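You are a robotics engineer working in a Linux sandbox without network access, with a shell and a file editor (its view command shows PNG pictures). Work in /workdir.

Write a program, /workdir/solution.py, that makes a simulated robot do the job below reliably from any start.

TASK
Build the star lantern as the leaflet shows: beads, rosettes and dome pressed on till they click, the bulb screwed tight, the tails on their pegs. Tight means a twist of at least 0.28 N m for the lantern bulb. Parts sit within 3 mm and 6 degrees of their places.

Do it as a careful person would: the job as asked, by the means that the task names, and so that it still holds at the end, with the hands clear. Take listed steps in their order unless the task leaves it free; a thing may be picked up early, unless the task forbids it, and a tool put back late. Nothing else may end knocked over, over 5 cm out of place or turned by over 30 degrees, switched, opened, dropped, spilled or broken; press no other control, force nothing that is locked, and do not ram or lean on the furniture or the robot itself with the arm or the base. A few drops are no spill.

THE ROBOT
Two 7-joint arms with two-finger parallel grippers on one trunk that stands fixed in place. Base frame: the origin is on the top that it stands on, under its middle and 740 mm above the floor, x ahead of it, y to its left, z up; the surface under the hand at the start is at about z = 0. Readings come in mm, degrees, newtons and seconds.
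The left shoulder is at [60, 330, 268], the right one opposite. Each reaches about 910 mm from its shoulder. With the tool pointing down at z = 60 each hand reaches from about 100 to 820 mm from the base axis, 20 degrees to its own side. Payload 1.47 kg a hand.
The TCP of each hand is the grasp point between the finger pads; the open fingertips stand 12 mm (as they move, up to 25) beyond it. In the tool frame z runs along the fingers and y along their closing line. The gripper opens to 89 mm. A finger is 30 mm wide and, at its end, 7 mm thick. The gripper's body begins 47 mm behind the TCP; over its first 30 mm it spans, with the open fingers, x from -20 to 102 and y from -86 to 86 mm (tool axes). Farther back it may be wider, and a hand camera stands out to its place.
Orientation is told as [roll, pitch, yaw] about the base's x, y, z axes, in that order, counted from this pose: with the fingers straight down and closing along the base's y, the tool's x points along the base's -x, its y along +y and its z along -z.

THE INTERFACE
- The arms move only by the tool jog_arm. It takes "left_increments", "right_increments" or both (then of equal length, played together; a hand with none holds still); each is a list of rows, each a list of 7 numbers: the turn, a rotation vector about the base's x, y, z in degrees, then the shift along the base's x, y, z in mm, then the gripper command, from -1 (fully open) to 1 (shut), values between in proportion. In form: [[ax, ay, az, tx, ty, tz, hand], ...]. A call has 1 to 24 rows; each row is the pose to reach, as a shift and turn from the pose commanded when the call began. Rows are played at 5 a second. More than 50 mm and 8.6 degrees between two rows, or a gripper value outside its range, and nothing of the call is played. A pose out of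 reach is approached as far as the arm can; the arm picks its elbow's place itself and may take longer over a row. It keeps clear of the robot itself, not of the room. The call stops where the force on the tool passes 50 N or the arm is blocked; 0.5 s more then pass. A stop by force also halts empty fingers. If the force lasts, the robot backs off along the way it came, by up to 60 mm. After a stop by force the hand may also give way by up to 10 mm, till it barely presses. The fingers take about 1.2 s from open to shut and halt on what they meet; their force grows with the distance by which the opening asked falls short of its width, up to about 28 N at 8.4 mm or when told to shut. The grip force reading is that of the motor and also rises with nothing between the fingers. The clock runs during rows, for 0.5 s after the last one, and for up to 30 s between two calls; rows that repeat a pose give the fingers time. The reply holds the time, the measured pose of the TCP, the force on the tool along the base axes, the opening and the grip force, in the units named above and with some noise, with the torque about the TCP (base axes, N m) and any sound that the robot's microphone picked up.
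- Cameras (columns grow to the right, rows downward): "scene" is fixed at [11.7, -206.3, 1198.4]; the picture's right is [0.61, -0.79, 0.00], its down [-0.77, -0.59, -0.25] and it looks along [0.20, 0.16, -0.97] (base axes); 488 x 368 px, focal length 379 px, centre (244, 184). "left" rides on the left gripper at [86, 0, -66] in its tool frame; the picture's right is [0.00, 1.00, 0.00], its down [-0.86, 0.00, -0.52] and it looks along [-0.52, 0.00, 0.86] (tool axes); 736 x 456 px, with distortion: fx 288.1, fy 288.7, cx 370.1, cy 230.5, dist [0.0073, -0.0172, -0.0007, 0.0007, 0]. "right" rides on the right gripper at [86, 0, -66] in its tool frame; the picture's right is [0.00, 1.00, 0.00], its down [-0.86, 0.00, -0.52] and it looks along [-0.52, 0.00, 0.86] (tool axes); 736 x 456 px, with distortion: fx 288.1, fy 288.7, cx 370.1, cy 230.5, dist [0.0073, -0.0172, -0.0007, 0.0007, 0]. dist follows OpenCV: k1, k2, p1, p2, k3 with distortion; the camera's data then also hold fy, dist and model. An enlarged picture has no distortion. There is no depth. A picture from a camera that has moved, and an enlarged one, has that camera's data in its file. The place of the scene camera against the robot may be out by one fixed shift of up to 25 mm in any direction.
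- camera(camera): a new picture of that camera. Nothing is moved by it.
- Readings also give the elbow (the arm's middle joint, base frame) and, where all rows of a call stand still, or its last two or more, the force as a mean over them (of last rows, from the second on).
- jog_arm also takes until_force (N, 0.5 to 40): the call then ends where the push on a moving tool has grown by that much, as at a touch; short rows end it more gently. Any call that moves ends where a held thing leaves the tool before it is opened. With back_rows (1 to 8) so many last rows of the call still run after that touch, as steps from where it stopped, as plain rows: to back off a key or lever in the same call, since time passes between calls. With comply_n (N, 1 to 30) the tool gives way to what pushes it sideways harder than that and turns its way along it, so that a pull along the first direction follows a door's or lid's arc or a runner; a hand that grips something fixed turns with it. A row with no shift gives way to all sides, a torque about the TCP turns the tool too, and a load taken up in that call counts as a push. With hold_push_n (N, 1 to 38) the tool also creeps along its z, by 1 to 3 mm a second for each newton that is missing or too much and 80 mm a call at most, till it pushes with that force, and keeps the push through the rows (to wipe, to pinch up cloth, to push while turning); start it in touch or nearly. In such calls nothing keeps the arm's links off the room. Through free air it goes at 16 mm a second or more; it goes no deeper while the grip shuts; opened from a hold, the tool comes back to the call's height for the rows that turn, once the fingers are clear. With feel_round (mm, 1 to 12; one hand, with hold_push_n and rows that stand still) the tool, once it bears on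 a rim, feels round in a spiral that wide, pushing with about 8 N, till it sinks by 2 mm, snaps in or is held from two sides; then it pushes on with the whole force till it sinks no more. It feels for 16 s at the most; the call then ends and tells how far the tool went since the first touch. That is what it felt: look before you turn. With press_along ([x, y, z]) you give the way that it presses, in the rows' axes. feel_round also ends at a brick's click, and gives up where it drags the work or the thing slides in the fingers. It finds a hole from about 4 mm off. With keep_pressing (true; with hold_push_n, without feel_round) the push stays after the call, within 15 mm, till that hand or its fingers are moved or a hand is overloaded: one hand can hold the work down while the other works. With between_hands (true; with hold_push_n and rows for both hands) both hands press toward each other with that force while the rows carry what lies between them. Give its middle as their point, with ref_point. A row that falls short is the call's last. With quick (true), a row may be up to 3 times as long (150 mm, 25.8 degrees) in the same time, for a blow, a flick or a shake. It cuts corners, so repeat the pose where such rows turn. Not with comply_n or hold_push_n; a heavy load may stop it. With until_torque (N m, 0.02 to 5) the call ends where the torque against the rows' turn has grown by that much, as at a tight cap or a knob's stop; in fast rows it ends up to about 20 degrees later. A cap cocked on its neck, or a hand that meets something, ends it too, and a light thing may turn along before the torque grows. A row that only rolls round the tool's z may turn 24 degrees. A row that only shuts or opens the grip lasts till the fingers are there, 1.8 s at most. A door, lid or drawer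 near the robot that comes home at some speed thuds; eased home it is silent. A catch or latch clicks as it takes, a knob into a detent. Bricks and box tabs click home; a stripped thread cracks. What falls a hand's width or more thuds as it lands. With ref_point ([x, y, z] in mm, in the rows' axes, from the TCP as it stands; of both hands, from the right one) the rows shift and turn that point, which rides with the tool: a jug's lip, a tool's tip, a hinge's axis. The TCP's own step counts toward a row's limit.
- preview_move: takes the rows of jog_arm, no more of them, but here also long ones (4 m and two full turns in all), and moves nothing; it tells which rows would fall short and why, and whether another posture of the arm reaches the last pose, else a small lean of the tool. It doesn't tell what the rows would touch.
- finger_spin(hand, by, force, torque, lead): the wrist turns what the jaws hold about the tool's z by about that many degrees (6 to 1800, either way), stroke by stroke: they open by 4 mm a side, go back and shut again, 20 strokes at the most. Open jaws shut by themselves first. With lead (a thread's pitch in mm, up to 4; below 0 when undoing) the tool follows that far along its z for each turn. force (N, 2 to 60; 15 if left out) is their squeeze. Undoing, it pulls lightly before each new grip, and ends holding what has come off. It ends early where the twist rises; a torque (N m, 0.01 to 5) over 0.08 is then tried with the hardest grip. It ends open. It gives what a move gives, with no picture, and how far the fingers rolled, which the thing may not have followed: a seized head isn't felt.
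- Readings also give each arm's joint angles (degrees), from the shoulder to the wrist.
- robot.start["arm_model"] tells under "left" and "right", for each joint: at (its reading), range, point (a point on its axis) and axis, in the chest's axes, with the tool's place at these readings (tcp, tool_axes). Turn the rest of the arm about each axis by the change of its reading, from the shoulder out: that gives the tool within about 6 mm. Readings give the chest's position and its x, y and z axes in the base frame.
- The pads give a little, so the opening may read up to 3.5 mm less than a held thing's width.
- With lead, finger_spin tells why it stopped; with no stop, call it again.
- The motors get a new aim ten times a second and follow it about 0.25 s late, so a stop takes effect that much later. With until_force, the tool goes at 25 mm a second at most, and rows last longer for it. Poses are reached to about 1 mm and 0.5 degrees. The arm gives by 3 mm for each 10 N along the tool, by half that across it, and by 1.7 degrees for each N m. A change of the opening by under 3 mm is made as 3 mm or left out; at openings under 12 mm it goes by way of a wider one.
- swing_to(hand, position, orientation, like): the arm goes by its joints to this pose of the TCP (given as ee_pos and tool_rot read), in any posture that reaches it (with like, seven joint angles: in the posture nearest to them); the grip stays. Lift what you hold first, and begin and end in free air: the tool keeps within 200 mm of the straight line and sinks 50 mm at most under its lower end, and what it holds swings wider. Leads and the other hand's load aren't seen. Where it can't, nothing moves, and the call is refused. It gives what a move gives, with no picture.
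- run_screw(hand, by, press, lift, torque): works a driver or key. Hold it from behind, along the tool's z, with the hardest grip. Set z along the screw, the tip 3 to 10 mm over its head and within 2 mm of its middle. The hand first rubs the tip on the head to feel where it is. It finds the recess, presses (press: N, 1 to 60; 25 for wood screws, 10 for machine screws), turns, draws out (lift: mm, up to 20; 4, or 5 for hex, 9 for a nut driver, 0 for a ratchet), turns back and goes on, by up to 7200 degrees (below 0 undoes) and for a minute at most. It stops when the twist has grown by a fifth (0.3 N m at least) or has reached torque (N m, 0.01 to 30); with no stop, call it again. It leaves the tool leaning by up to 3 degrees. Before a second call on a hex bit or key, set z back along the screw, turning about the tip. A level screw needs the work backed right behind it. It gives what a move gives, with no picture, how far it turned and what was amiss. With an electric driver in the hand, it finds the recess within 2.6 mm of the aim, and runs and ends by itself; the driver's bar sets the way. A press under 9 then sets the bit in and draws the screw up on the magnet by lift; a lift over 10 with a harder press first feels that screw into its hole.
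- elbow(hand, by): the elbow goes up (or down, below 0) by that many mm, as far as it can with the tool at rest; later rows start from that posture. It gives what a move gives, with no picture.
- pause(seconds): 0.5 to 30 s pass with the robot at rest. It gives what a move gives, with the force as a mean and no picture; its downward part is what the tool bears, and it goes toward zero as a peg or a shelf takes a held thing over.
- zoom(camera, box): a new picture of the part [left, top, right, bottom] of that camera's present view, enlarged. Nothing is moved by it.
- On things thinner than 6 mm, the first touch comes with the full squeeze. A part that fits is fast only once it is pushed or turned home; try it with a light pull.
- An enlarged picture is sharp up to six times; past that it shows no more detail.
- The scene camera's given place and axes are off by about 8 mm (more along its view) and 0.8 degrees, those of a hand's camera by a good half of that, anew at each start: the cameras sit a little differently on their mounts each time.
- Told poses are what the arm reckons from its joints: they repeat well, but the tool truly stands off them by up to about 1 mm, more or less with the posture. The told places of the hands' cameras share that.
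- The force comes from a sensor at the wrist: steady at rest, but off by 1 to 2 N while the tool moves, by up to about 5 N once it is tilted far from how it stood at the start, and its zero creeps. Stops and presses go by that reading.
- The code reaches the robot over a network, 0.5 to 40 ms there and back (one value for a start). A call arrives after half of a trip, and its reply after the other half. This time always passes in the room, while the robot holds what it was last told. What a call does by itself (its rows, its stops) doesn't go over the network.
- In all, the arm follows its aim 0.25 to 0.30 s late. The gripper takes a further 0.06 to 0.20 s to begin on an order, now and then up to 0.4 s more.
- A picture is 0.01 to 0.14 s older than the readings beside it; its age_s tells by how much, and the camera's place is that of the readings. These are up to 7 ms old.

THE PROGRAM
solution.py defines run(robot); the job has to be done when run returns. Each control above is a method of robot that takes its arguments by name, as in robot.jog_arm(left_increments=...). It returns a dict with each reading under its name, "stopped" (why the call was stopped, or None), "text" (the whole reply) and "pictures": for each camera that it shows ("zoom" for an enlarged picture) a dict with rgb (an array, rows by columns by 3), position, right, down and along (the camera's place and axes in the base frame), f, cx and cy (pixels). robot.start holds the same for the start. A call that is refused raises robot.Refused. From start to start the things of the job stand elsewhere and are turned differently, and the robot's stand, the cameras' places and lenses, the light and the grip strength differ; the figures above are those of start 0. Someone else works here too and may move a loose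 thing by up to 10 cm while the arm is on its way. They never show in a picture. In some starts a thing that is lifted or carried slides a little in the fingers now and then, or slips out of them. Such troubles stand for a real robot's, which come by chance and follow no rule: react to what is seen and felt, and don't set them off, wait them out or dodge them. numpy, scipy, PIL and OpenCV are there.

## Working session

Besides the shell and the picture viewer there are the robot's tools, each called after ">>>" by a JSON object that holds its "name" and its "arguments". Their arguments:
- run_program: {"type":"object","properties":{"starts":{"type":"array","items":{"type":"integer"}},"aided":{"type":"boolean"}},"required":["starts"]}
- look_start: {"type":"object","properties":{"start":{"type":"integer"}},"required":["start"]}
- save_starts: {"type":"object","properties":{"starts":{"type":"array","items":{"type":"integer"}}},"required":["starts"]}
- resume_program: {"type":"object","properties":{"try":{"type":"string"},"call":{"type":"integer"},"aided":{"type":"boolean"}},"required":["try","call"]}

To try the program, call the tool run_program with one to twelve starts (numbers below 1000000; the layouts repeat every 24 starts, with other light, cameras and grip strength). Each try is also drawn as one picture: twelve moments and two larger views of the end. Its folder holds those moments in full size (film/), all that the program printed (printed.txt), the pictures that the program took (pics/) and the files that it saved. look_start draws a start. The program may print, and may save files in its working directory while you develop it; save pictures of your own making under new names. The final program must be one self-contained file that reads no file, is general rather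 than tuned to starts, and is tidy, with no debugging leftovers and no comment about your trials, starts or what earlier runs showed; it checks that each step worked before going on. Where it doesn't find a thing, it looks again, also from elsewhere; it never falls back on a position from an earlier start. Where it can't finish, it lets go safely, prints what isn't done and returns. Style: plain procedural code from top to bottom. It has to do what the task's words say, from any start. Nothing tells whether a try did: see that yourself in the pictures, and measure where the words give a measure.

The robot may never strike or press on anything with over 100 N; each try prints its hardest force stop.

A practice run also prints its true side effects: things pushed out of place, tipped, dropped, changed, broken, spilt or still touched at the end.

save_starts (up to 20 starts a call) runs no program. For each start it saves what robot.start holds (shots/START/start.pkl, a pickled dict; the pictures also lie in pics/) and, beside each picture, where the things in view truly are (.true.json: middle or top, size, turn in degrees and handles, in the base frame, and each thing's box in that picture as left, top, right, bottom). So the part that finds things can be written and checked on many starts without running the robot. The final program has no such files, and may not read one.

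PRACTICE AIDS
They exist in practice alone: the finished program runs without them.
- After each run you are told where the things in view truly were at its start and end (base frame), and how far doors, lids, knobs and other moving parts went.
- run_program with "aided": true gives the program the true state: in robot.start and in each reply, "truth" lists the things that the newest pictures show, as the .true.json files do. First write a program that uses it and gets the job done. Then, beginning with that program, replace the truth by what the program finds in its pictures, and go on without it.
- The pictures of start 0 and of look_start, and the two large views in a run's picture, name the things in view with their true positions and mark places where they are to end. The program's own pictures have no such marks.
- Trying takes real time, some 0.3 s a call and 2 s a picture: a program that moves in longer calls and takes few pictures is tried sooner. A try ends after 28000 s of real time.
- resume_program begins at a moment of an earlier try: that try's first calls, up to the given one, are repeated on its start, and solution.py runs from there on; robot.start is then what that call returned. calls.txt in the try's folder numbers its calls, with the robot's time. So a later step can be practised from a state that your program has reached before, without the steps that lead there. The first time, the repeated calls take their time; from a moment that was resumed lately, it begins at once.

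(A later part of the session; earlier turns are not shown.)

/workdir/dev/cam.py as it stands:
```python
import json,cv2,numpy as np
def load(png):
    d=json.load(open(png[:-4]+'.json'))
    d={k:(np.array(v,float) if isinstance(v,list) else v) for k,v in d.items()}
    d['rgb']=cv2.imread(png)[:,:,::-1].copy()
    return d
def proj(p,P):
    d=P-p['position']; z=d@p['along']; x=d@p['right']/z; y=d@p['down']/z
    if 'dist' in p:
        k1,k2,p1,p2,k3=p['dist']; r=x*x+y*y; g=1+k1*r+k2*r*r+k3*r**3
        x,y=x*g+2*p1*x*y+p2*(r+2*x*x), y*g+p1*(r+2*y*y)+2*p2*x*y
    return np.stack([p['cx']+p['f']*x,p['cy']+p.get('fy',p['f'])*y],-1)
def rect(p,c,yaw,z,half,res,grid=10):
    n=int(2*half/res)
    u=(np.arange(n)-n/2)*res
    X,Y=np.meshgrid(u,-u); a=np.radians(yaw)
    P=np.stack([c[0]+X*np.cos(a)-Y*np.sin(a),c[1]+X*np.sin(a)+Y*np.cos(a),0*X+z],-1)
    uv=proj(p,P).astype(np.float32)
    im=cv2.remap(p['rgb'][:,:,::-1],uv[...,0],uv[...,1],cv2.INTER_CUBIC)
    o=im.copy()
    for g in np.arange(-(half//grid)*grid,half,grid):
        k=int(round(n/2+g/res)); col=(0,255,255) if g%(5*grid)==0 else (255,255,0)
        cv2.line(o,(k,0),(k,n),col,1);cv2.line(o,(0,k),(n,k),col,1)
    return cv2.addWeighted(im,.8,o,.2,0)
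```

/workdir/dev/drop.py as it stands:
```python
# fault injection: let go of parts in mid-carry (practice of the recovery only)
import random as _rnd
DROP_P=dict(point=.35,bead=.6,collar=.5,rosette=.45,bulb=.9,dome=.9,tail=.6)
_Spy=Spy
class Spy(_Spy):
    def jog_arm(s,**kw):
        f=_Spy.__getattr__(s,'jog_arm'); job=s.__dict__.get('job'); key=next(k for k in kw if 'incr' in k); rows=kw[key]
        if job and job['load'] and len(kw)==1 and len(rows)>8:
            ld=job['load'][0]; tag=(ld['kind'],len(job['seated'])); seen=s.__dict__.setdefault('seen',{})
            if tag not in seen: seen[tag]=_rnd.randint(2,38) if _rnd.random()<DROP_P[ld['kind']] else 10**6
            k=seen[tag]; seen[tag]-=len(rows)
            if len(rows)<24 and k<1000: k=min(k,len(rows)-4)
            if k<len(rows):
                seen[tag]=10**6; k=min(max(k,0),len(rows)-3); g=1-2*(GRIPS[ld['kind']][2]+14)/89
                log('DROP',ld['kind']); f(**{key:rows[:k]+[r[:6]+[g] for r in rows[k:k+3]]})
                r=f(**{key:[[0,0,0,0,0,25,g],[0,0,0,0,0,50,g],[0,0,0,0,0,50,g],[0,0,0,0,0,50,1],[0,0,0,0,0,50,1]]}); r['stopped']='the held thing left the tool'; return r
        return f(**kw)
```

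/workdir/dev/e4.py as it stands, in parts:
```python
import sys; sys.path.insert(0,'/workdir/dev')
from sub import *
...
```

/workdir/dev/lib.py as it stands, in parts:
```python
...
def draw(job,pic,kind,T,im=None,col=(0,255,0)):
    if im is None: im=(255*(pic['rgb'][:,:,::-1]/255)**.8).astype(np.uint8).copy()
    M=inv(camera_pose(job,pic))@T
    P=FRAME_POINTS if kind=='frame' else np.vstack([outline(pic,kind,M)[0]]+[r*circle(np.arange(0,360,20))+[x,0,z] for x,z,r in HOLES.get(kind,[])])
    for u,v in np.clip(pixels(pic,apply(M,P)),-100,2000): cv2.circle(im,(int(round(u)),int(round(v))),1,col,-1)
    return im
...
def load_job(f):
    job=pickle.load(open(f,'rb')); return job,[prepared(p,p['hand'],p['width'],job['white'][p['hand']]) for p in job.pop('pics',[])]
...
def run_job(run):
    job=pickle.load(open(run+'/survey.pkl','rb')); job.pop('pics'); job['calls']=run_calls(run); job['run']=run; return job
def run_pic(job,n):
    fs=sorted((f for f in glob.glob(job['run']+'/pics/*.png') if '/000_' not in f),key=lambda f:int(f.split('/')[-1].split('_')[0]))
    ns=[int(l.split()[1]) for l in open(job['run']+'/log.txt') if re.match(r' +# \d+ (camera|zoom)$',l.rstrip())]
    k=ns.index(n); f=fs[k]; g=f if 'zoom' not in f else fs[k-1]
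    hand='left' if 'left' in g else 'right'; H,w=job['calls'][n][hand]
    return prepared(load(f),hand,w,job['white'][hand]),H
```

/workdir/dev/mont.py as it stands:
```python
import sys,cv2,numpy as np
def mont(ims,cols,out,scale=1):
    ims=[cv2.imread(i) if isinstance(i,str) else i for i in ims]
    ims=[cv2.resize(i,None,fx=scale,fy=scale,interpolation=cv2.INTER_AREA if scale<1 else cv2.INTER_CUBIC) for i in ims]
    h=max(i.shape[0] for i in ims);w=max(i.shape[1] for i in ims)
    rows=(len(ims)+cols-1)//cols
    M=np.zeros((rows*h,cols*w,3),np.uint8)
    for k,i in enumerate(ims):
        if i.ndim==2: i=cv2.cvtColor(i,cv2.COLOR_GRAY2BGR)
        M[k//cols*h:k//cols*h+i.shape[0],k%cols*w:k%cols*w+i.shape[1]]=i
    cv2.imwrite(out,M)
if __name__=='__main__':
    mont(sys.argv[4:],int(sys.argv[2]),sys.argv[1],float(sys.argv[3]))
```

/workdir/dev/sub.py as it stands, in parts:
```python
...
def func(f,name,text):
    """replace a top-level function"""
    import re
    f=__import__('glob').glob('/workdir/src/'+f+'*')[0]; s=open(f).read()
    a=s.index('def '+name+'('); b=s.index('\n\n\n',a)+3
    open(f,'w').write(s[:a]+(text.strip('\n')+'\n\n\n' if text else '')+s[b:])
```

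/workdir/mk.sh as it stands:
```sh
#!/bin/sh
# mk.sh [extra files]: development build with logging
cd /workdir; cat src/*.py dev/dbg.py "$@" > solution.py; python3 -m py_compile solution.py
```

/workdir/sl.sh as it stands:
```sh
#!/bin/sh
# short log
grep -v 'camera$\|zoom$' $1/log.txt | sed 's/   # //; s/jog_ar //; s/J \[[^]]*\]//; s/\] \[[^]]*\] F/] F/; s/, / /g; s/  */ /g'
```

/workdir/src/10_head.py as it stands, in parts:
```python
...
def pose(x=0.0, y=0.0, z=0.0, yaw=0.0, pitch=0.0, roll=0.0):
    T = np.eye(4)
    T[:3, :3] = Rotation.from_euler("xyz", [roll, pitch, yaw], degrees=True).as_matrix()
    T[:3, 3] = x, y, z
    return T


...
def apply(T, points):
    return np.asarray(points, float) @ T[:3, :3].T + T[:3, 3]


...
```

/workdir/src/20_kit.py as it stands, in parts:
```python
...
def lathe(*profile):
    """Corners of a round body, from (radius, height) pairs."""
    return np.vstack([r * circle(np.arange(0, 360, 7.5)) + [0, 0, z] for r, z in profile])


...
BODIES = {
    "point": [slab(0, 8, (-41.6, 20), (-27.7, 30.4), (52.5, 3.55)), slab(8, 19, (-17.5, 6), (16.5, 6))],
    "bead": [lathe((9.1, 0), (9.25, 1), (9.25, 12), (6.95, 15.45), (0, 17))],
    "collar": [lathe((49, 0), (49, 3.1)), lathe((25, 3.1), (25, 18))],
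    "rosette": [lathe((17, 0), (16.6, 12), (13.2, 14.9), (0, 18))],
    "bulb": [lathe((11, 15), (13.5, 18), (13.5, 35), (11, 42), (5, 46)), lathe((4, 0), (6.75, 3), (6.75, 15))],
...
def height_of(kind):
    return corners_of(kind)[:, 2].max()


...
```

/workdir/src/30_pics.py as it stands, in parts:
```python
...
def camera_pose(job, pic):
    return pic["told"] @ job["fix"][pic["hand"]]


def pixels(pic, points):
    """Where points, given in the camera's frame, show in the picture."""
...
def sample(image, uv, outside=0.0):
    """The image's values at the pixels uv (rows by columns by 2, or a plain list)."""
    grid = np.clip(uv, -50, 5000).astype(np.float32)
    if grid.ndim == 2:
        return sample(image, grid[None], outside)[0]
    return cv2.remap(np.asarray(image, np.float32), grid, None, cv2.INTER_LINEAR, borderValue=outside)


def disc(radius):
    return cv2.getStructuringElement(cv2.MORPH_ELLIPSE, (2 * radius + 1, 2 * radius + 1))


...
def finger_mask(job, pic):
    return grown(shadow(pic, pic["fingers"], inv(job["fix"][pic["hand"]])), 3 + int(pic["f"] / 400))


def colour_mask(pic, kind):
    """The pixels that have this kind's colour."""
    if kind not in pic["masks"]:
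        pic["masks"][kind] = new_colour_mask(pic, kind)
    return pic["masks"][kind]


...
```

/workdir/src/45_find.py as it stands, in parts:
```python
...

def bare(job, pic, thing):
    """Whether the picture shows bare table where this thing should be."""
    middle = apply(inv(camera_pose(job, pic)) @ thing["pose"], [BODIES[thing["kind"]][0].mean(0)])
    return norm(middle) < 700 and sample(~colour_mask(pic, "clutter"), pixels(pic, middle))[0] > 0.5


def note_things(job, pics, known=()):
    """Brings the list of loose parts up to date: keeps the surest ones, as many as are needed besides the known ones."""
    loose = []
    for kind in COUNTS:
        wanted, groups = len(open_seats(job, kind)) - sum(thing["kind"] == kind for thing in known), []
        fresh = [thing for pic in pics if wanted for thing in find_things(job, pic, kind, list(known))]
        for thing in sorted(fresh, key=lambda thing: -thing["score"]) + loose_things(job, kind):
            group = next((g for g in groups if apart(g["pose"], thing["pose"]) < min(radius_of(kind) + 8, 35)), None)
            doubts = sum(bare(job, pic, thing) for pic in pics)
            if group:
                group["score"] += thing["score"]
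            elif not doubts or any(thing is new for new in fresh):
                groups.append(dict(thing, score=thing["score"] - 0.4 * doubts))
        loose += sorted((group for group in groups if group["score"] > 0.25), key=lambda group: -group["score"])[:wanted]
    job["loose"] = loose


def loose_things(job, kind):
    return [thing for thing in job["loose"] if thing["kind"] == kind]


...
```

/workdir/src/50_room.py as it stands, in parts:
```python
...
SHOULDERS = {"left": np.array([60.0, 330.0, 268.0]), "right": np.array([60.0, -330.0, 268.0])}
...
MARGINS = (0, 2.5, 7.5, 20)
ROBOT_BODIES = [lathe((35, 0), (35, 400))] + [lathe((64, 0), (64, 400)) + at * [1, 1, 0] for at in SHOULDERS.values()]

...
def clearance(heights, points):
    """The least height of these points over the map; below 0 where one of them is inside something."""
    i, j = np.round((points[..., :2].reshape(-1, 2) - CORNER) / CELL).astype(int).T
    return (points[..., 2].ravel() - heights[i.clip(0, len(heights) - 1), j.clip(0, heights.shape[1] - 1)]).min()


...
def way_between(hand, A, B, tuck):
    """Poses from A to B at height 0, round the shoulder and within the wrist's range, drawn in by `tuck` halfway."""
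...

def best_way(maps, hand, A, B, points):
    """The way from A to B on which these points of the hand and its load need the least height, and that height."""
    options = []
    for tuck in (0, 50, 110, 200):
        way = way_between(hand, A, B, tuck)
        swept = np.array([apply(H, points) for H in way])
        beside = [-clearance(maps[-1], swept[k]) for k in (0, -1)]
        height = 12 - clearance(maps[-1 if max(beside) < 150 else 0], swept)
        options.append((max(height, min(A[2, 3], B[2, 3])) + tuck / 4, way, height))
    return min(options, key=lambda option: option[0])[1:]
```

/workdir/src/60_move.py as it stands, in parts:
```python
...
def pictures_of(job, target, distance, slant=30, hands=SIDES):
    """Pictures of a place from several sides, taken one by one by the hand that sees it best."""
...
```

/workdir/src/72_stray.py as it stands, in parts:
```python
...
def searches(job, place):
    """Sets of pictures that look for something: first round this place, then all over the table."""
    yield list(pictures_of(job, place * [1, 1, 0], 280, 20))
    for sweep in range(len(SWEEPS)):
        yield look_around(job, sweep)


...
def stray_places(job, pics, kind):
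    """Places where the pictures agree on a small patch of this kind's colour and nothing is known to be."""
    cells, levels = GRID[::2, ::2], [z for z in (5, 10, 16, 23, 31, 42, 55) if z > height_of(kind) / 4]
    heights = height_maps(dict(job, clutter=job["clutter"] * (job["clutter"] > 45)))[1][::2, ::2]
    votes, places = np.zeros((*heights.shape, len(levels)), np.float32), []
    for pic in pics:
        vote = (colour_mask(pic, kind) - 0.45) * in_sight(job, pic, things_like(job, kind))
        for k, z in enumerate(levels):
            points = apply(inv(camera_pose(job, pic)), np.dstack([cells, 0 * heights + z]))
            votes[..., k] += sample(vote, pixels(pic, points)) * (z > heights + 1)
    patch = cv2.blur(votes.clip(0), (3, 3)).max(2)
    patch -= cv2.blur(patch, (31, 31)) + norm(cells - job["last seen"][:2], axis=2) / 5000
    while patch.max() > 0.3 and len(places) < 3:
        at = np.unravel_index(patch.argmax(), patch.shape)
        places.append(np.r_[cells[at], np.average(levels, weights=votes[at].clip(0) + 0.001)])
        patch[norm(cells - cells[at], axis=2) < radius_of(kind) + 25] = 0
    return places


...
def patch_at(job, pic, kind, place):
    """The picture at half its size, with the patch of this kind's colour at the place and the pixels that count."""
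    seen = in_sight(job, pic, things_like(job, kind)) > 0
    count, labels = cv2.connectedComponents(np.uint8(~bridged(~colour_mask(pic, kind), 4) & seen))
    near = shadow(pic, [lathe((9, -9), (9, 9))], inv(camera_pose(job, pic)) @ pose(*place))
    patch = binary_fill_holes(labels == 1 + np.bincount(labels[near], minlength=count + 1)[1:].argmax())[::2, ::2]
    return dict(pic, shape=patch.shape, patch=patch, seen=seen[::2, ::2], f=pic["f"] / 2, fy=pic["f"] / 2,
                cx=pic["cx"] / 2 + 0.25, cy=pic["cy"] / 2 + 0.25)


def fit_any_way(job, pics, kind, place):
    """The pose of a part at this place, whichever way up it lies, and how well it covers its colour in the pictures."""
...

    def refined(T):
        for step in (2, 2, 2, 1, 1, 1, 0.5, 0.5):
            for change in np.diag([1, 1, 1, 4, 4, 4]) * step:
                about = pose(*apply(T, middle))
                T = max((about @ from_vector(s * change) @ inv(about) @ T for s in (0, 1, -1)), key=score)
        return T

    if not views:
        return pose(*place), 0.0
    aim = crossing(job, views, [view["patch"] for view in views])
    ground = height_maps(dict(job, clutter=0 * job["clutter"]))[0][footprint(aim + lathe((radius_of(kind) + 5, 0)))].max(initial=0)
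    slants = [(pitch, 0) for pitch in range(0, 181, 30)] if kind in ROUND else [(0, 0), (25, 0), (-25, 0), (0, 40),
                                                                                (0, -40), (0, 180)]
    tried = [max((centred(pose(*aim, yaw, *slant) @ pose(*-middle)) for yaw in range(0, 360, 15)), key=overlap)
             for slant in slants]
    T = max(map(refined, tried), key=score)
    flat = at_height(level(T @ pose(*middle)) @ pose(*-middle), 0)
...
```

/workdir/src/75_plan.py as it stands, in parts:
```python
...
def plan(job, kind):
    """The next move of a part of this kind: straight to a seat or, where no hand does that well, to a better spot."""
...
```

```bash
cd /workdir; python3 dev/rep.py runs/034_* | cut -c1-1400; cp -r src src_bak4
```

```text
034_start100 calib.6 found20 min2.1 |@61 poR c3 any@89(z-1 t0 .95/.94) .....++++|@230 beR c20 t6.7 <snap> .+++++|@341 buR c3 spin400 spin459 [gap .96 .97] +..|
034_start101 calib.7 found20 min2.1 ....|@122 poL c24* chk(15 m.31 c.62) any@143(z-1 t0 .94/.94) |@143 poL c13 [shift bead [ 32.89 -14.64] 1001.09 2.13] ++|@196 beL c3 chk(1 m.63 c.98) <snap> ++|@246 coL c3 chk(7 m.85 c.83) any@278(z13 t166 .90/.88 v2) +++++|@357 buR c1 spin400 sit(4.9 m.50 c.81) spin485 [gap 1.2 .96] |@399 doR c4 <snap> [shift tail [-15.65  -3.33] 67.95 3.66] ..|
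034_start102 calib.4 found20 min2.2 ...|@106 poL c7 chk(2 m.59 c.97) any@137(z39 t47 .34/.21 v2) any@149(z18 t65 .13/.07) any@200(z-0 t0 .97/.97 v2) |@200 poL c28* chk(1 m.55 c.83) held@213(-3.1 .4 -2.1 t15 m.69) .+++++|@311 coL c3 chk(9 m.97 c.84) ++++|@392 roR c35* |@405 roR c10 t6.9 <snap> |@420 buR c20* |@436 buR c0 spin400 spin458 [gap 1.06 .92] +..|
034_start103 calib.7 found20 min2.4 ...|@106 poL c3 sit(1.1 m.56 c.95) |@121 poL c21* chk(0 m.49 c.92) .+++|@195 beR c5 chk(1 m.63 c.98) <snap> +.+++|@291 roL c11 t7.5 <snap> +|@326 buR c0 spin400 spin458 [gap 1.04 .98] +|@379 taL c4 chk(22 m.83 c.97) |@395 taL c24* .|
034_start106 calib1.2 found20 min3.2 .|@74 poR c3 any@102(z-1 t0 .96/.95) ....+++++|@242 coL c3 any@279(z7 t25 .80/.29 v1) |@279 roR c28* chk(1 m.39 c.81) <thud> STOP@287(SLIP) any@313(z18 t91 .95/.57) |@313 roR c10* held@324(-.1 -.3 -1.2 t12 m.70) any@345(z1 t3 .95/.94) any@364(z1 t4 .95/.93) |@364 roR c10 <snap> any@398(z1 t4 .95/.94) ++++|@461 buR c1 spin400 spin460 [gap .99 .97] +|@514 taL c4 STOP@524(SLIP) any@544(z29 t58 .48/.43) any@597(z-0 t0 .94/.94) ..|
034_start107 calib.5 found20 min2.3 ..|@90 poL c3 held@102(-1.7 .1 -3.0 t2 m.86) |@106 poL c3 STOP@115(SLIP) any@134(z-0 t0 .95/.95) .|@147 poL c6 chk(1 m.56 c.95) +++++|@242 coR c4 STOP@250(SLIP) any@270(z-0 t0 .99/.98) .+++++|@363 buR c14* chk(7 m.94 c.93) |@378 buR c1 spin400 spin468 [gap 1.17 .95] +.|@443 taL c8 held@455(-.2 -.2 -.1 t3 m.75) sit(1.4 m.59 c.88) |
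034_start109 calib.6 found20 min2.2 ....|@122 poL c29* chk(2 m.37 c.90) .++++|@215 beR c28* +.+|@274 roR c10 <snap> any@307(z0 t2 .95/.95) |@307 roR c10 any@332(z-0 t0 .95/.95) +|@347 roR c11 t7.1 <snap> +|@380 buR c14* |@395 buR c0 spin400 spin461 [gap 1.08 .95] +.|@463 taL c5 held@475(.0 -.0 .0 t1 m.51) |
034_start110 calib.5 found20 min1.8 .|@74 poR c3 chk(1 m.59 c.93) |@90 poR c3 sit(.7 m.56 c.90) |@105 poR c4 chk(1 m.64 c.97) |@120 poL c17* .+++|@200 beR c3 t6.9 <snap> +|@232 coL c3 chk(6 m.99 c.84) +++++|@328 buR c12* |@342 buR c0 spin400 spin460 [gap 1.02 .95] +..|
```

View /workdir/runs/034_start101/film.png

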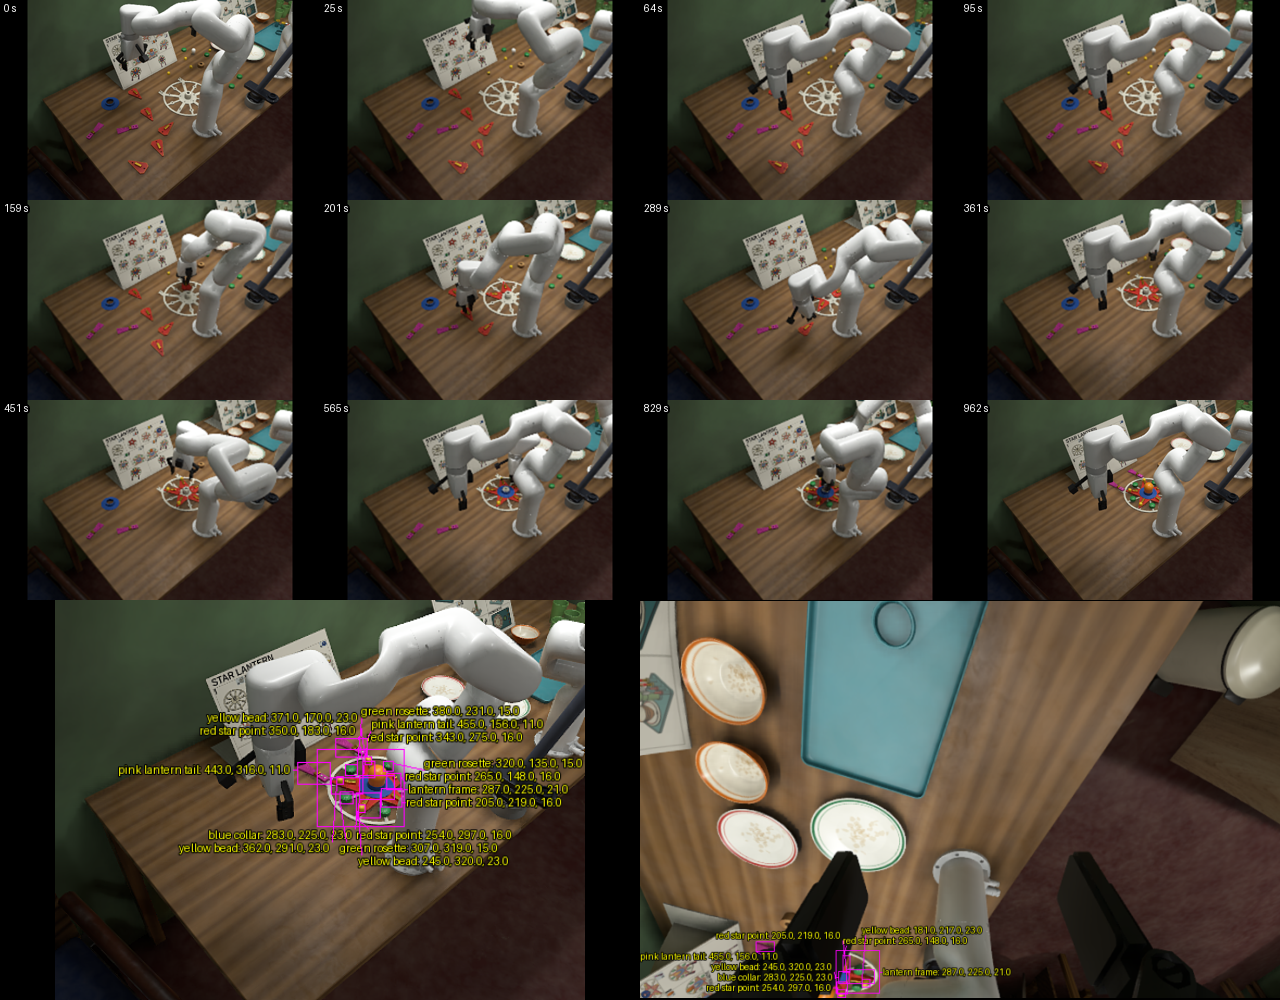

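```bash
cd /workdir && cat > dev/t37.py <<'E'
# loose lists in all dumps of a run, for a kind
from lib import *
import os
r,kind=sys.argv[1],sys.argv[2]
fs=[]
for f in glob.glob('/workdir/runs/'+r+'/*.pkl'):
    b=os.path.basename(f)[:-4]
    if b=='truths': continue
    j=pickle.load(open(f,'rb')); n=j.get('call') or int((re.findall(r'\d+',b) or [0])[0])
    if j.get('kind',kind)==kind: fs.append((n,b,' '.join('(%.0f,%.0f s%.1f)'%(*t['pose'][:2,3],t['score']) for t in loose_things(j,kind)),j.get('place','')))
last=None
for x in sorted(fs,key=lambda x:x[0]):
    if x[2]!=last or not x[1].startswith('after'): print(*x)
    last=x[2]
E
cd dev; for a in "034_start106 rosette" "034_start109 rosette" "034_start101 rosette" "034_start102 point" "034_start100 point" "034_start106 point" "034_start106 tail"; do echo == $a; python3 t37.py $a; done
```

```text
== 034_start106 rosette
0 survey (345,-521 s6.3) (175,-344 s6.1) (334,-441 s5.5) (262,-371 s3.9) (197,-506 s3.6) 
242 after_bead (334,-441 s8.4) (345,-522 s8.2) (177,-341 s7.2) (262,-370 s6.2) 
279 stray279 (334,-441 s8.4) (345,-522 s8.2) (177,-341 s7.2) (262,-370 s6.2) [ 225.   -410.     54.64]
313 stray313 (334,-441 s8.4) (345,-522 s8.2) (177,-341 s7.2) (264,-370 s6.5) [ 170.   -200.     18.83]
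345 stray345 (334,-441 s8.4) (345,-522 s8.2) (264,-370 s6.5) [ 340.   -310.     21.17]
364 stray364 (334,-441 s8.4) (345,-522 s8.2) (264,-370 s6.5) (338,-310 s3.0) [ 205.   -505.     12.28]
398 stray398 (345,-522 s9.0) (338,-309 s3.8) (198,-506 s3.0) [ 260.  -350.    17.2]
461 after_rosette  
== 034_start109 rosette
0 survey (463,-393 s7.6) (611,-357 s7.0) (304,-535 s5.5) (328,-329 s5.0) (264,-419 s3.8) 
151 after_point (463,-393 s7.6) (611,-357 s7.0) (304,-535 s5.5) (328,-329 s5.0) (264,-420 s4.1) 
241 after_bead (462,-394 s10.5) (611,-357 s8.2) (304,-535 s7.0) (327,-329 s6.5) (264,-419 s5.5) 
307 stray307 (304,-535 s7.0) (264,-419 s6.2) [ 315.   -310.     20.02]
332 stray332 (303,-536 s7.7) (263,-419 s6.7) [ 335.   -370.     20.24]
380 after_rosette  
== 034_start101 rosette
0 survey (163,-14 s6.3) (463,-131 s6.2) (601,-58 s5.0) (186,-115 s4.9) (299,-154 s4.1) 
157 after_point (163,-14 s6.3) (463,-131 s6.2) (185,-119 s5.2) (601,-58 s5.0) (299,-154 s4.1) 
246 after_bead (162,-14 s7.7) (462,-131 s7.0) (600,-56 s6.5) (299,-153 s5.2) 
278 stray278 (162,-14 s7.7) (462,-131 s7.0) (600,-56 s6.5) (299,-153 s5.2) [215.   -45.    52.71]
357 after_rosette  
== 034_start102 point
0 survey (423,89 s6.0) (273,150 s5.8) (148,168 s5.6) (172,298 s4.5) (246,439 s3.9) 
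129 stray129  [  10.   -275.     54.82]
137 stray137  [  10.   -180.     54.82]
149 stray149  [555.  315.   17.5]
149 search149  
200 stray200  [150.   270.    10.42]
== 034_start100 point
0 survey (253,85 s6.6) (418,2 s5.2) (193,195 s4.7) (222,385 s3.2) (546,153 s2.1) 
89 stray89 (194,195 s5.4) (418,2 s5.2) (222,385 s3.2) (546,153 s2.1) [250.    20.    18.83]
167 after_point  
== 034_start106 point
0 survey (293,75 s7.1) (187,120 s5.9) (232,401 s4.0) (411,127 s4.0) (421,266 s3.2) 
102 stray102 (187,120 s6.6) (232,401 s4.3) (422,266 s3.9) [355.    75.    21.29]
162 after_point  
== 034_start106 tail
0 survey (361,490 s4.1) (535,415 s3.9) 
162 after_point (362,490 s4.4) (535,415 s3.9) 
544 stray544 (535,415 s3.9) [300.   190.    12.74]
544 search544 (535,415 s3.9) 
597 stray597 (535,415 s3.9) [280.   105.    12.07]
629 after_tail  
```

```bash
cd /workdir && cat > dev/t38.py <<'E'
# which hover pictures call a place bare: RUN kind x y n0 n1
from lib import *
ims=[]
for a in sys.argv[1:]:
    r,kind,x,y,n0,n1=a.split(','); job=run_job('/workdir/runs/'+r); th=dict(kind=kind,pose=pose(float(x),float(y)))
    for n,c in job['calls'].items():
        if int(n0)<=n<=int(n1) and any(l.startswith('check') for l in c['lines']):
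            pic,H=run_pic(job,n)
            if bare(job,pic,th):
                uv=pixels(pic,apply(inv(camera_pose(job,pic)),[[float(x),float(y),9]]))[0]; print(a,n,uv,apply(inv(camera_pose(job,pic)),[[float(x),float(y),9]]))
                im=draw(job,pic,kind,th['pose'],col=(255,0,255)); ims.append(im); break
mont(ims,2,'/workdir/pics/a.png',1)
E
cd dev; python3 t38.py 034_start106,rosette,197,-506,60,242 034_start106,rosette,264,-370,364,398 034_start109,rosette,327,-329,241,307 034_start101,rosette,185,-119,157,246
```

```text
034_start106,rosette,197,-506,60,242 213 [516.13 421.97] [[190.94 250.06 374.42]]
034_start106,rosette,264,-370,364,398 366 [303.83 317.26] [[-48.95  64.8  214.32]]
034_start109,rosette,327,-329,241,307 278 [291.49 367.46] [[-64.8  113.75 238.71]]
034_start101,rosette,185,-119,157,246 185 [236.86 429.59] [[-145.35  218.02  313.58]]
```

View /workdir/pics/a.png

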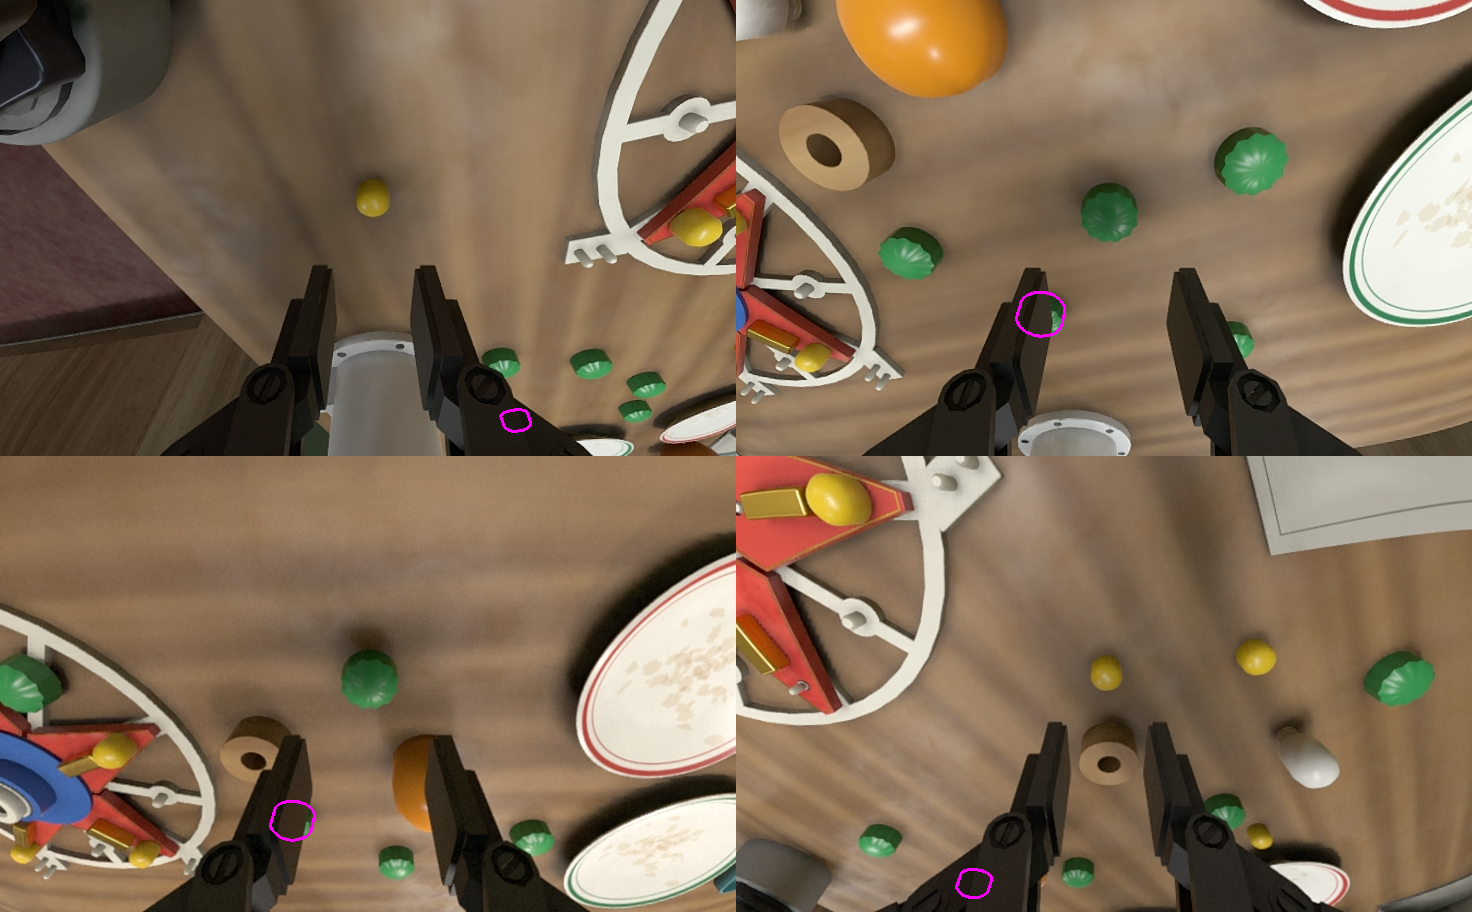

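```bash
cd /workdir && cat dev/t29.py; cat > dev/t39.py <<'E'
# refit stray dumps: RUN/N ...
from lib import *
ims=[]
def log(*a): print(*a)
import lib; lib.log=log
for a in sys.argv[1:]:
    r,n=a.split('/'); job,pics=load_job('/workdir/runs/%s/stray%s.pkl'%(r,n)); T,o=fit_any_way(job,pics,job['kind'],job['place'])
    im=[cv2.resize(draw(job,p,job['kind'],T,col=(255,0,255)),(490,304)) for p in pics]; ims+=im+[0*im[0]]*(3-len(im))
mont(ims,3,'/workdir/pics/a.png',1)
E
cd dev; python3 t39.py 034_start106/279 034_start101/278 034_start106/544 034_start106/313; cd ..; ./sl.sh runs/034_start106 | grep -A12 '^PLAN rosette 2[78]' | head -14 | cut -c1-170
```

```text
from lib import *
import lib
out=[]
def lg(*a):
    if a[0]=='anyway': out.append('z%.0f t%.0f %.2f/%.2f'%(a[2][2],*a[3:6]))
lib.log=lg
for f in sys.argv[1:]:
    job,pics=load_job('/workdir/runs/023_start'+f.replace('/','/stray')+'.pkl'); T,o=fit_any_way(job,pics,job['kind'],job['place']); print(f,job['kind'][:2],out[-1].replace('0.','.'),'FLAT' if tilt(T)<.01 else '',end=' | ',flush=True)
anyway rosette [ 176.34 -344.1     6.86] 25.22942761683259 0.7966101694915254 0.2916666666666667 1
anyway rosette [ 183.01 -114.62   12.64] 166.0666417657931 0.8995023114629255 0.8768064632763409 2
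anyway tail [302.59 194.    29.38] 57.829663823568055 0.4803682594045271 0.4266388269925148 3
anyway rosette [ 160.57 -196.03   17.58] 91.0344916222106 0.9486520114253519 0.5703890494144731 3
PLAN rosette 27.77 right [ 176.34 -344.1 ] lean 12.0 0 seat None [420. 50.]
280 t562 r [186.1 -365.2 101.7] F [0.2 0.1 -0.5] Tz 0.06 w 47.2 0.1 
check rosette [ 0.82 -0.75 0.51 -1.59 2.21 5.77] 0.39 0.81
282 t563 r [185.3 -361.5 65.5] F [0.7 0.3 -0.2] Tz 0.09 w 47.2 0.0 
283 t565 r {'until_force': 6} [186.6 -362.1 31.8] F [0.3 0.5 -0.4] Tz 0.08 w 47.2 0.0 
284 t566 r {'until_force': 6} [183.6 -359.1 31.6] F [0.2 0.5 -0.5] Tz 0.07 w 47.2 0.0 
285 t568 r [184.2 -358.9 32.1] F [0.0 -0.2 1.4] Tz 0.06 w 31.5 27.7 
286 t570 r [185.9 -361.1 81.6] F [0.3 0.4 -0.5] Tz 0.07 w 30.0 27.9 
287 t574 r [185.7 -361.4 306.1] F [0.4 0.4 -0.3] Tz 0.06 w 0.0 19.0 heard: thud | stopped in row 12: the held thing left the tool
288 t575 r [185.7 -361.4 306.1] F [0.1 0.4 -0.4] Tz 0.05 w 0.0 19.6 
289 t576 r [185.3 -361.2 365.6] F [0.3 0.3 -0.7] Tz 0.06 w 0.0 19.2 
290 t580 r [257.1 -491.3 330.4] F [0.1 0.5 -0.4] Tz -0.03 w 88.8 0.0 
291 t581 swing_ r [124.2 -553.2 190.4] F [0.5 0.6 -0.5] Tz -0.01 w 88.8 0.0 
```

View /workdir/pics/a.png

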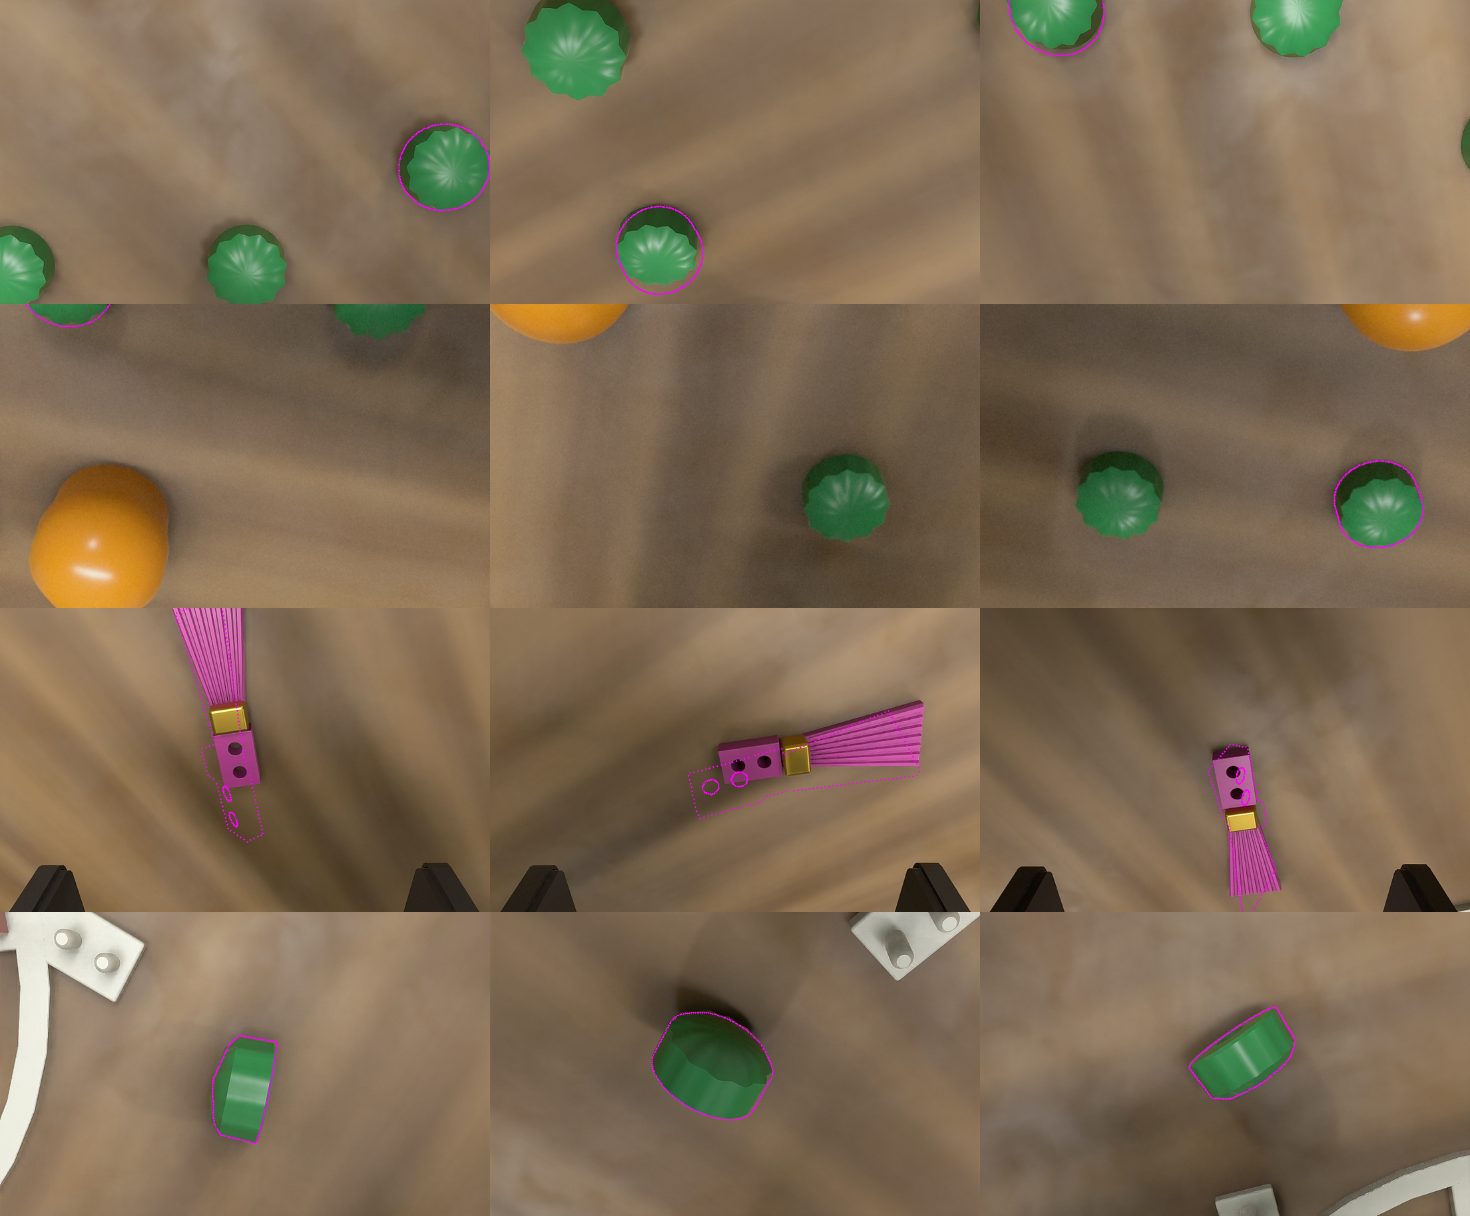

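```bash
cd /workdir && cat > dev/t40.py <<'E'
# heights of loaded moves (end-of-call samples)
import sys,re
for r in sys.argv[1:]:
    out=[];plan=''
    for l in open(r+'/log.txt'):
        if l.startswith('PLAN'): plan=l.split(); done=0
        m=re.match(r' +# (\d+) t\d+ (\S+) (l|r) .*?\[([-\d., ]+)\] \[([-\d., ]+)\] F .* w ([-\d.]+) ([-\d.]+)',l)
        if m and float(m.group(7))>25 and float(m.group(6))>5:
            p=eval(m.group(4))
            if p[2]>135 and not done: out.append('%s@%s%s z%.0f from%s'%(plan[1],m.group(1),m.group(3),p[2],[round(float(x)) for x in re.findall(r'-?\d+\.\d*',' '.join(plan))[1:3]])); done=1
    print(r[5:],*out,sep=' | ')
E
python3 dev/t40.py runs/026_* runs/027_* runs/034_*
```

```text
026_start73
026_start91 | rosette@325r z360 from[63, -412] | tail@470r z341 from[392, 1]
027_start72 | point@181l z360 from[188, 396]
027_start74
027_start75
027_start77
027_start80
027_start81
027_start88 | tail@526l z143 from[608, 313]
027_start89
034_start100
034_start101
034_start102
034_start103
034_start106
034_start107
034_start109
034_start110
```

```bash
cd /workdir && cat > /tmp/e.py <<'E'
import sys; sys.path.insert(0,'/workdir/dev'); from sub import *
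func('50','best_way','''
def best_way(maps, hand, A, B, points):
    """The way from A to B on which these points of the hand and its load need the least height, and that height."""
    low, options = [np.where(heights < ROBOT_HEIGHT, heights, 52) for heights in maps], []
    for tuck in (0, 50, 110, 200):
        way = way_between(hand, A, B, tuck)
        swept = np.array([apply(H, points) for H in way])
        beside = [-clearance(low[-1], swept[k]) for k in (0, -1)]
        height = 12 - clearance(low[-1 if max(beside) < 150 else 0], swept)
        grazes = sum(clearance(maps[0], step * [1, 1, 0]) == -ROBOT_HEIGHT for step in swept)
        options.append((max(height, min(A[2, 3], B[2, 3])) + tuck / 4 + 40 * grazes, way, height))
    return min(options, key=lambda option: option[0])[1:]
''')
sub('50','''ROBOT_BODIES = [lathe((35, 0), (35, 400))] + [lathe((64, 0), (64, 400)) + at * [1, 1, 0] for at in SHOULDERS.values()]''',
'''ROBOT_HEIGHT = 400
ROBOT_BODIES = [lathe((r, 0), (r, ROBOT_HEIGHT)) + [x, y, 0] for r, x, y in ((35, 0, 0), (64, 60, 330), (64, 60, -330))]''')
func('45','bare','''
def bare(job, pic, thing):
    """Whether the picture shows bare table where this thing should be."""
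    middle = apply(inv(camera_pose(job, pic)) @ thing["pose"], [BODIES[thing["kind"]][0].mean(0)])
    table = ~colour_mask(pic, "clutter") & ~finger_mask(job, pic)
    return norm(middle) < 700 and sample(table, pixels(pic, middle))[0] > 0.5
''')
sub('45','''            elif not doubts or any(thing is new for new in fresh):
                groups.append(dict(thing, score=thing["score"] - 0.4 * doubts))
''','''            elif doubts and not any(thing is new for new in fresh):      # kept only till something surer turns up
                groups.append(dict(thing, score=0.3))
            else:
                groups.append(dict(thing, score=thing["score"] - 0.4 * doubts))
''')
sub('72','''    votes, places = np.zeros''','''    ceiling = cv2.dilate(heights, disc(4)) + height_of(kind) + 8
    votes, places = np.zeros''')
sub('72','* (z > heights + 1)','* ((z > heights + 1) & (z < ceiling))')
sub('72','''    patch = binary_fill_holes(labels == 1 + np.bincount(labels[near], minlength=count + 1)[1:].argmax())[::2, ::2]
''','''    blob = labels == 1 + np.bincount(labels[near], minlength=count + 1)[1:].argmax()
    patch = binary_fill_holes(blob & blob[near].any())[::2, ::2]
''')
sub('72','''    if not views:
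        return pose''','''    if len(views) < min(2, max(len(pics), 1)):
        return pose''')
E
python3 /tmp/e.py; cd dev; python3 t39.py 034_start106/{279,313,345,364,398,597} 034_start101/278  034_start102/200 034_start109/307 | cut -c1-100; cd ..;  ./sl.sh runs/034_start106 | grep -A22 '^524 ' | head -22 | cut -c1-120
```

```text
anyway rosette [ 160.57 -196.03   17.58] 91.0344916222106 0.9486520114253519 0.5703890494144731 3
anyway rosette [ 338.12 -310.76    0.81] 3.0253529168366464 0.9472640248130683 0.9421899256391155 3
anyway rosette [ 197.41 -506.22    1.1 ] 3.681068713704844 0.948987714139146 0.9323421461673577 3
anyway rosette [ 263.09 -370.64    0.93] 4.000000000000042 0.9499638419073615 0.9382702904191088 3
anyway tail [300.38 181.62  -0.2 ] 0.0 0.9403254481110846 0.9408855964017059 3
anyway point [170.93 298.44  -0.45] 0.23042956930778094 0.9728004456502436 0.9656875505114361 2
anyway rosette [ 327.5  -328.63    0.27] 1.9999999999999472 0.9529297629088576 0.9501935575307989 3
524 t1056 l [297.4 143.0 59.1] F [0.9 0.7 0.4] Tz -0.01 w 0.0 21.0 stopped in row 5: the held thing left the tool
525 t1057 l [297.5 142.9 59.1] F [0.7 0.6 0.5] Tz -0.01 w 0.0 23.1 
526 t1059 l [297.4 143.0 119.3] F [0.8 0.7 0.5] Tz -0.02 w 0.0 22.8 
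527 t1062 l [294.9 138.5 196.5] F [0.4 0.3 0.4] Tz -0.01 w 88.8 0.1 
529 t1066 l [307.9 141.2 197.3] F [0.6 0.5 0.3] Tz -0.03 w 88.8 0.0 
531 t1068 swing_ l [304.7 154.1 197.3] F [0.8 0.4 0.5] Tz -0.01 w 88.8 0.0 
533 t1074 l [292.3 171.6 136.2] F [0.4 0.2 0.7] Tz -0.02 w 88.8 0.0 
534 t1076 l [290.2 173.9 129.0] F [0.9 0.5 0.7] Tz -0.02 w 88.8 0.1 
537 t1077 l [289.4 175.6 189.9] F [0.5 0.7 0.4] Tz -0.02 w 88.8 0.1 
538 t1079 swing_ l [316.1 181.0 190.4] F [0.4 0.4 0.6] Tz -0.01 w 88.8 0.1 
539 t1081 l [316.5 180.4 128.2] F [0.2 0.0 0.7] Tz -0.02 w 88.8 0.1 
542 t1085 l [308.8 206.2 129.3] F [0.6 0.3 0.8] Tz -0.02 w 88.8 0.1 
anyway tail [302.59 194. 29.38] 57.83 0.48 0.43 3
545 t1087 l [308.6 207.3 189.5] F [0.3 0.5 0.6] Tz -0.02 w 88.8 0.2 
546 t1090 swing_ l [60.0 670.0 330.5] F [0.3 0.2 0.7] Tz -0.02 w 88.8 0.0 
548 t1093 l [59.9 900.8 329.7] F [0.5 0.6 0.3] Tz 0.03 w 88.8 0.1 
550 t1095 l [59.5 769.2 330.2] F [0.8 0.6 0.8] Tz -0.01 w 88.8 0.1 
551 t1098 swing_ l [370.3 640.9 329.7] F [0.5 0.1 0.7] Tz -0.01 w 88.8 0.1 
552 t1100 l [462.6 733.0 330.3] F [-0.1 0.2 0.0] Tz -0.03 w 88.8 0.1 
554 t1103 l [300.4 570.5 330.0] F [0.4 0.3 0.9] Tz -0.01 w 88.8 0.0 
556 t1104 swing_ l [399.6 329.7 329.8] F [0.6 0.4 1.2] Tz -0.02 w 88.8 0.0 
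558 t1107 l [630.1 330.4 330.4] F [0.4 0.3 0.2] Tz -0.04 w 88.8 0.1 
```

```bash
cd /workdir && cat > /tmp/e.py <<'E'
import sys; sys.path.insert(0,'/workdir/dev'); from sub import *
sub('72','''    yield list(pictures_of(job, place * [1, 1, 0], 280, 20))
''','''    for distance in (280, 350):
        yield list(pictures_of(job, place * [1, 1, 0], distance, 20))
''')
sub('/workdir/dev/drop.py','dict(point=.35,bead=.6,collar=.5,rosette=.45,bulb=.9,dome=.9,tail=.6)','dict(point=.1,bead=.2,collar=.3,rosette=.35,bulb=.9,dome=.9,tail=.6)')
E
python3 /tmp/e.py; ./mk.sh dev/drop.py
```

```text
(no output)
```

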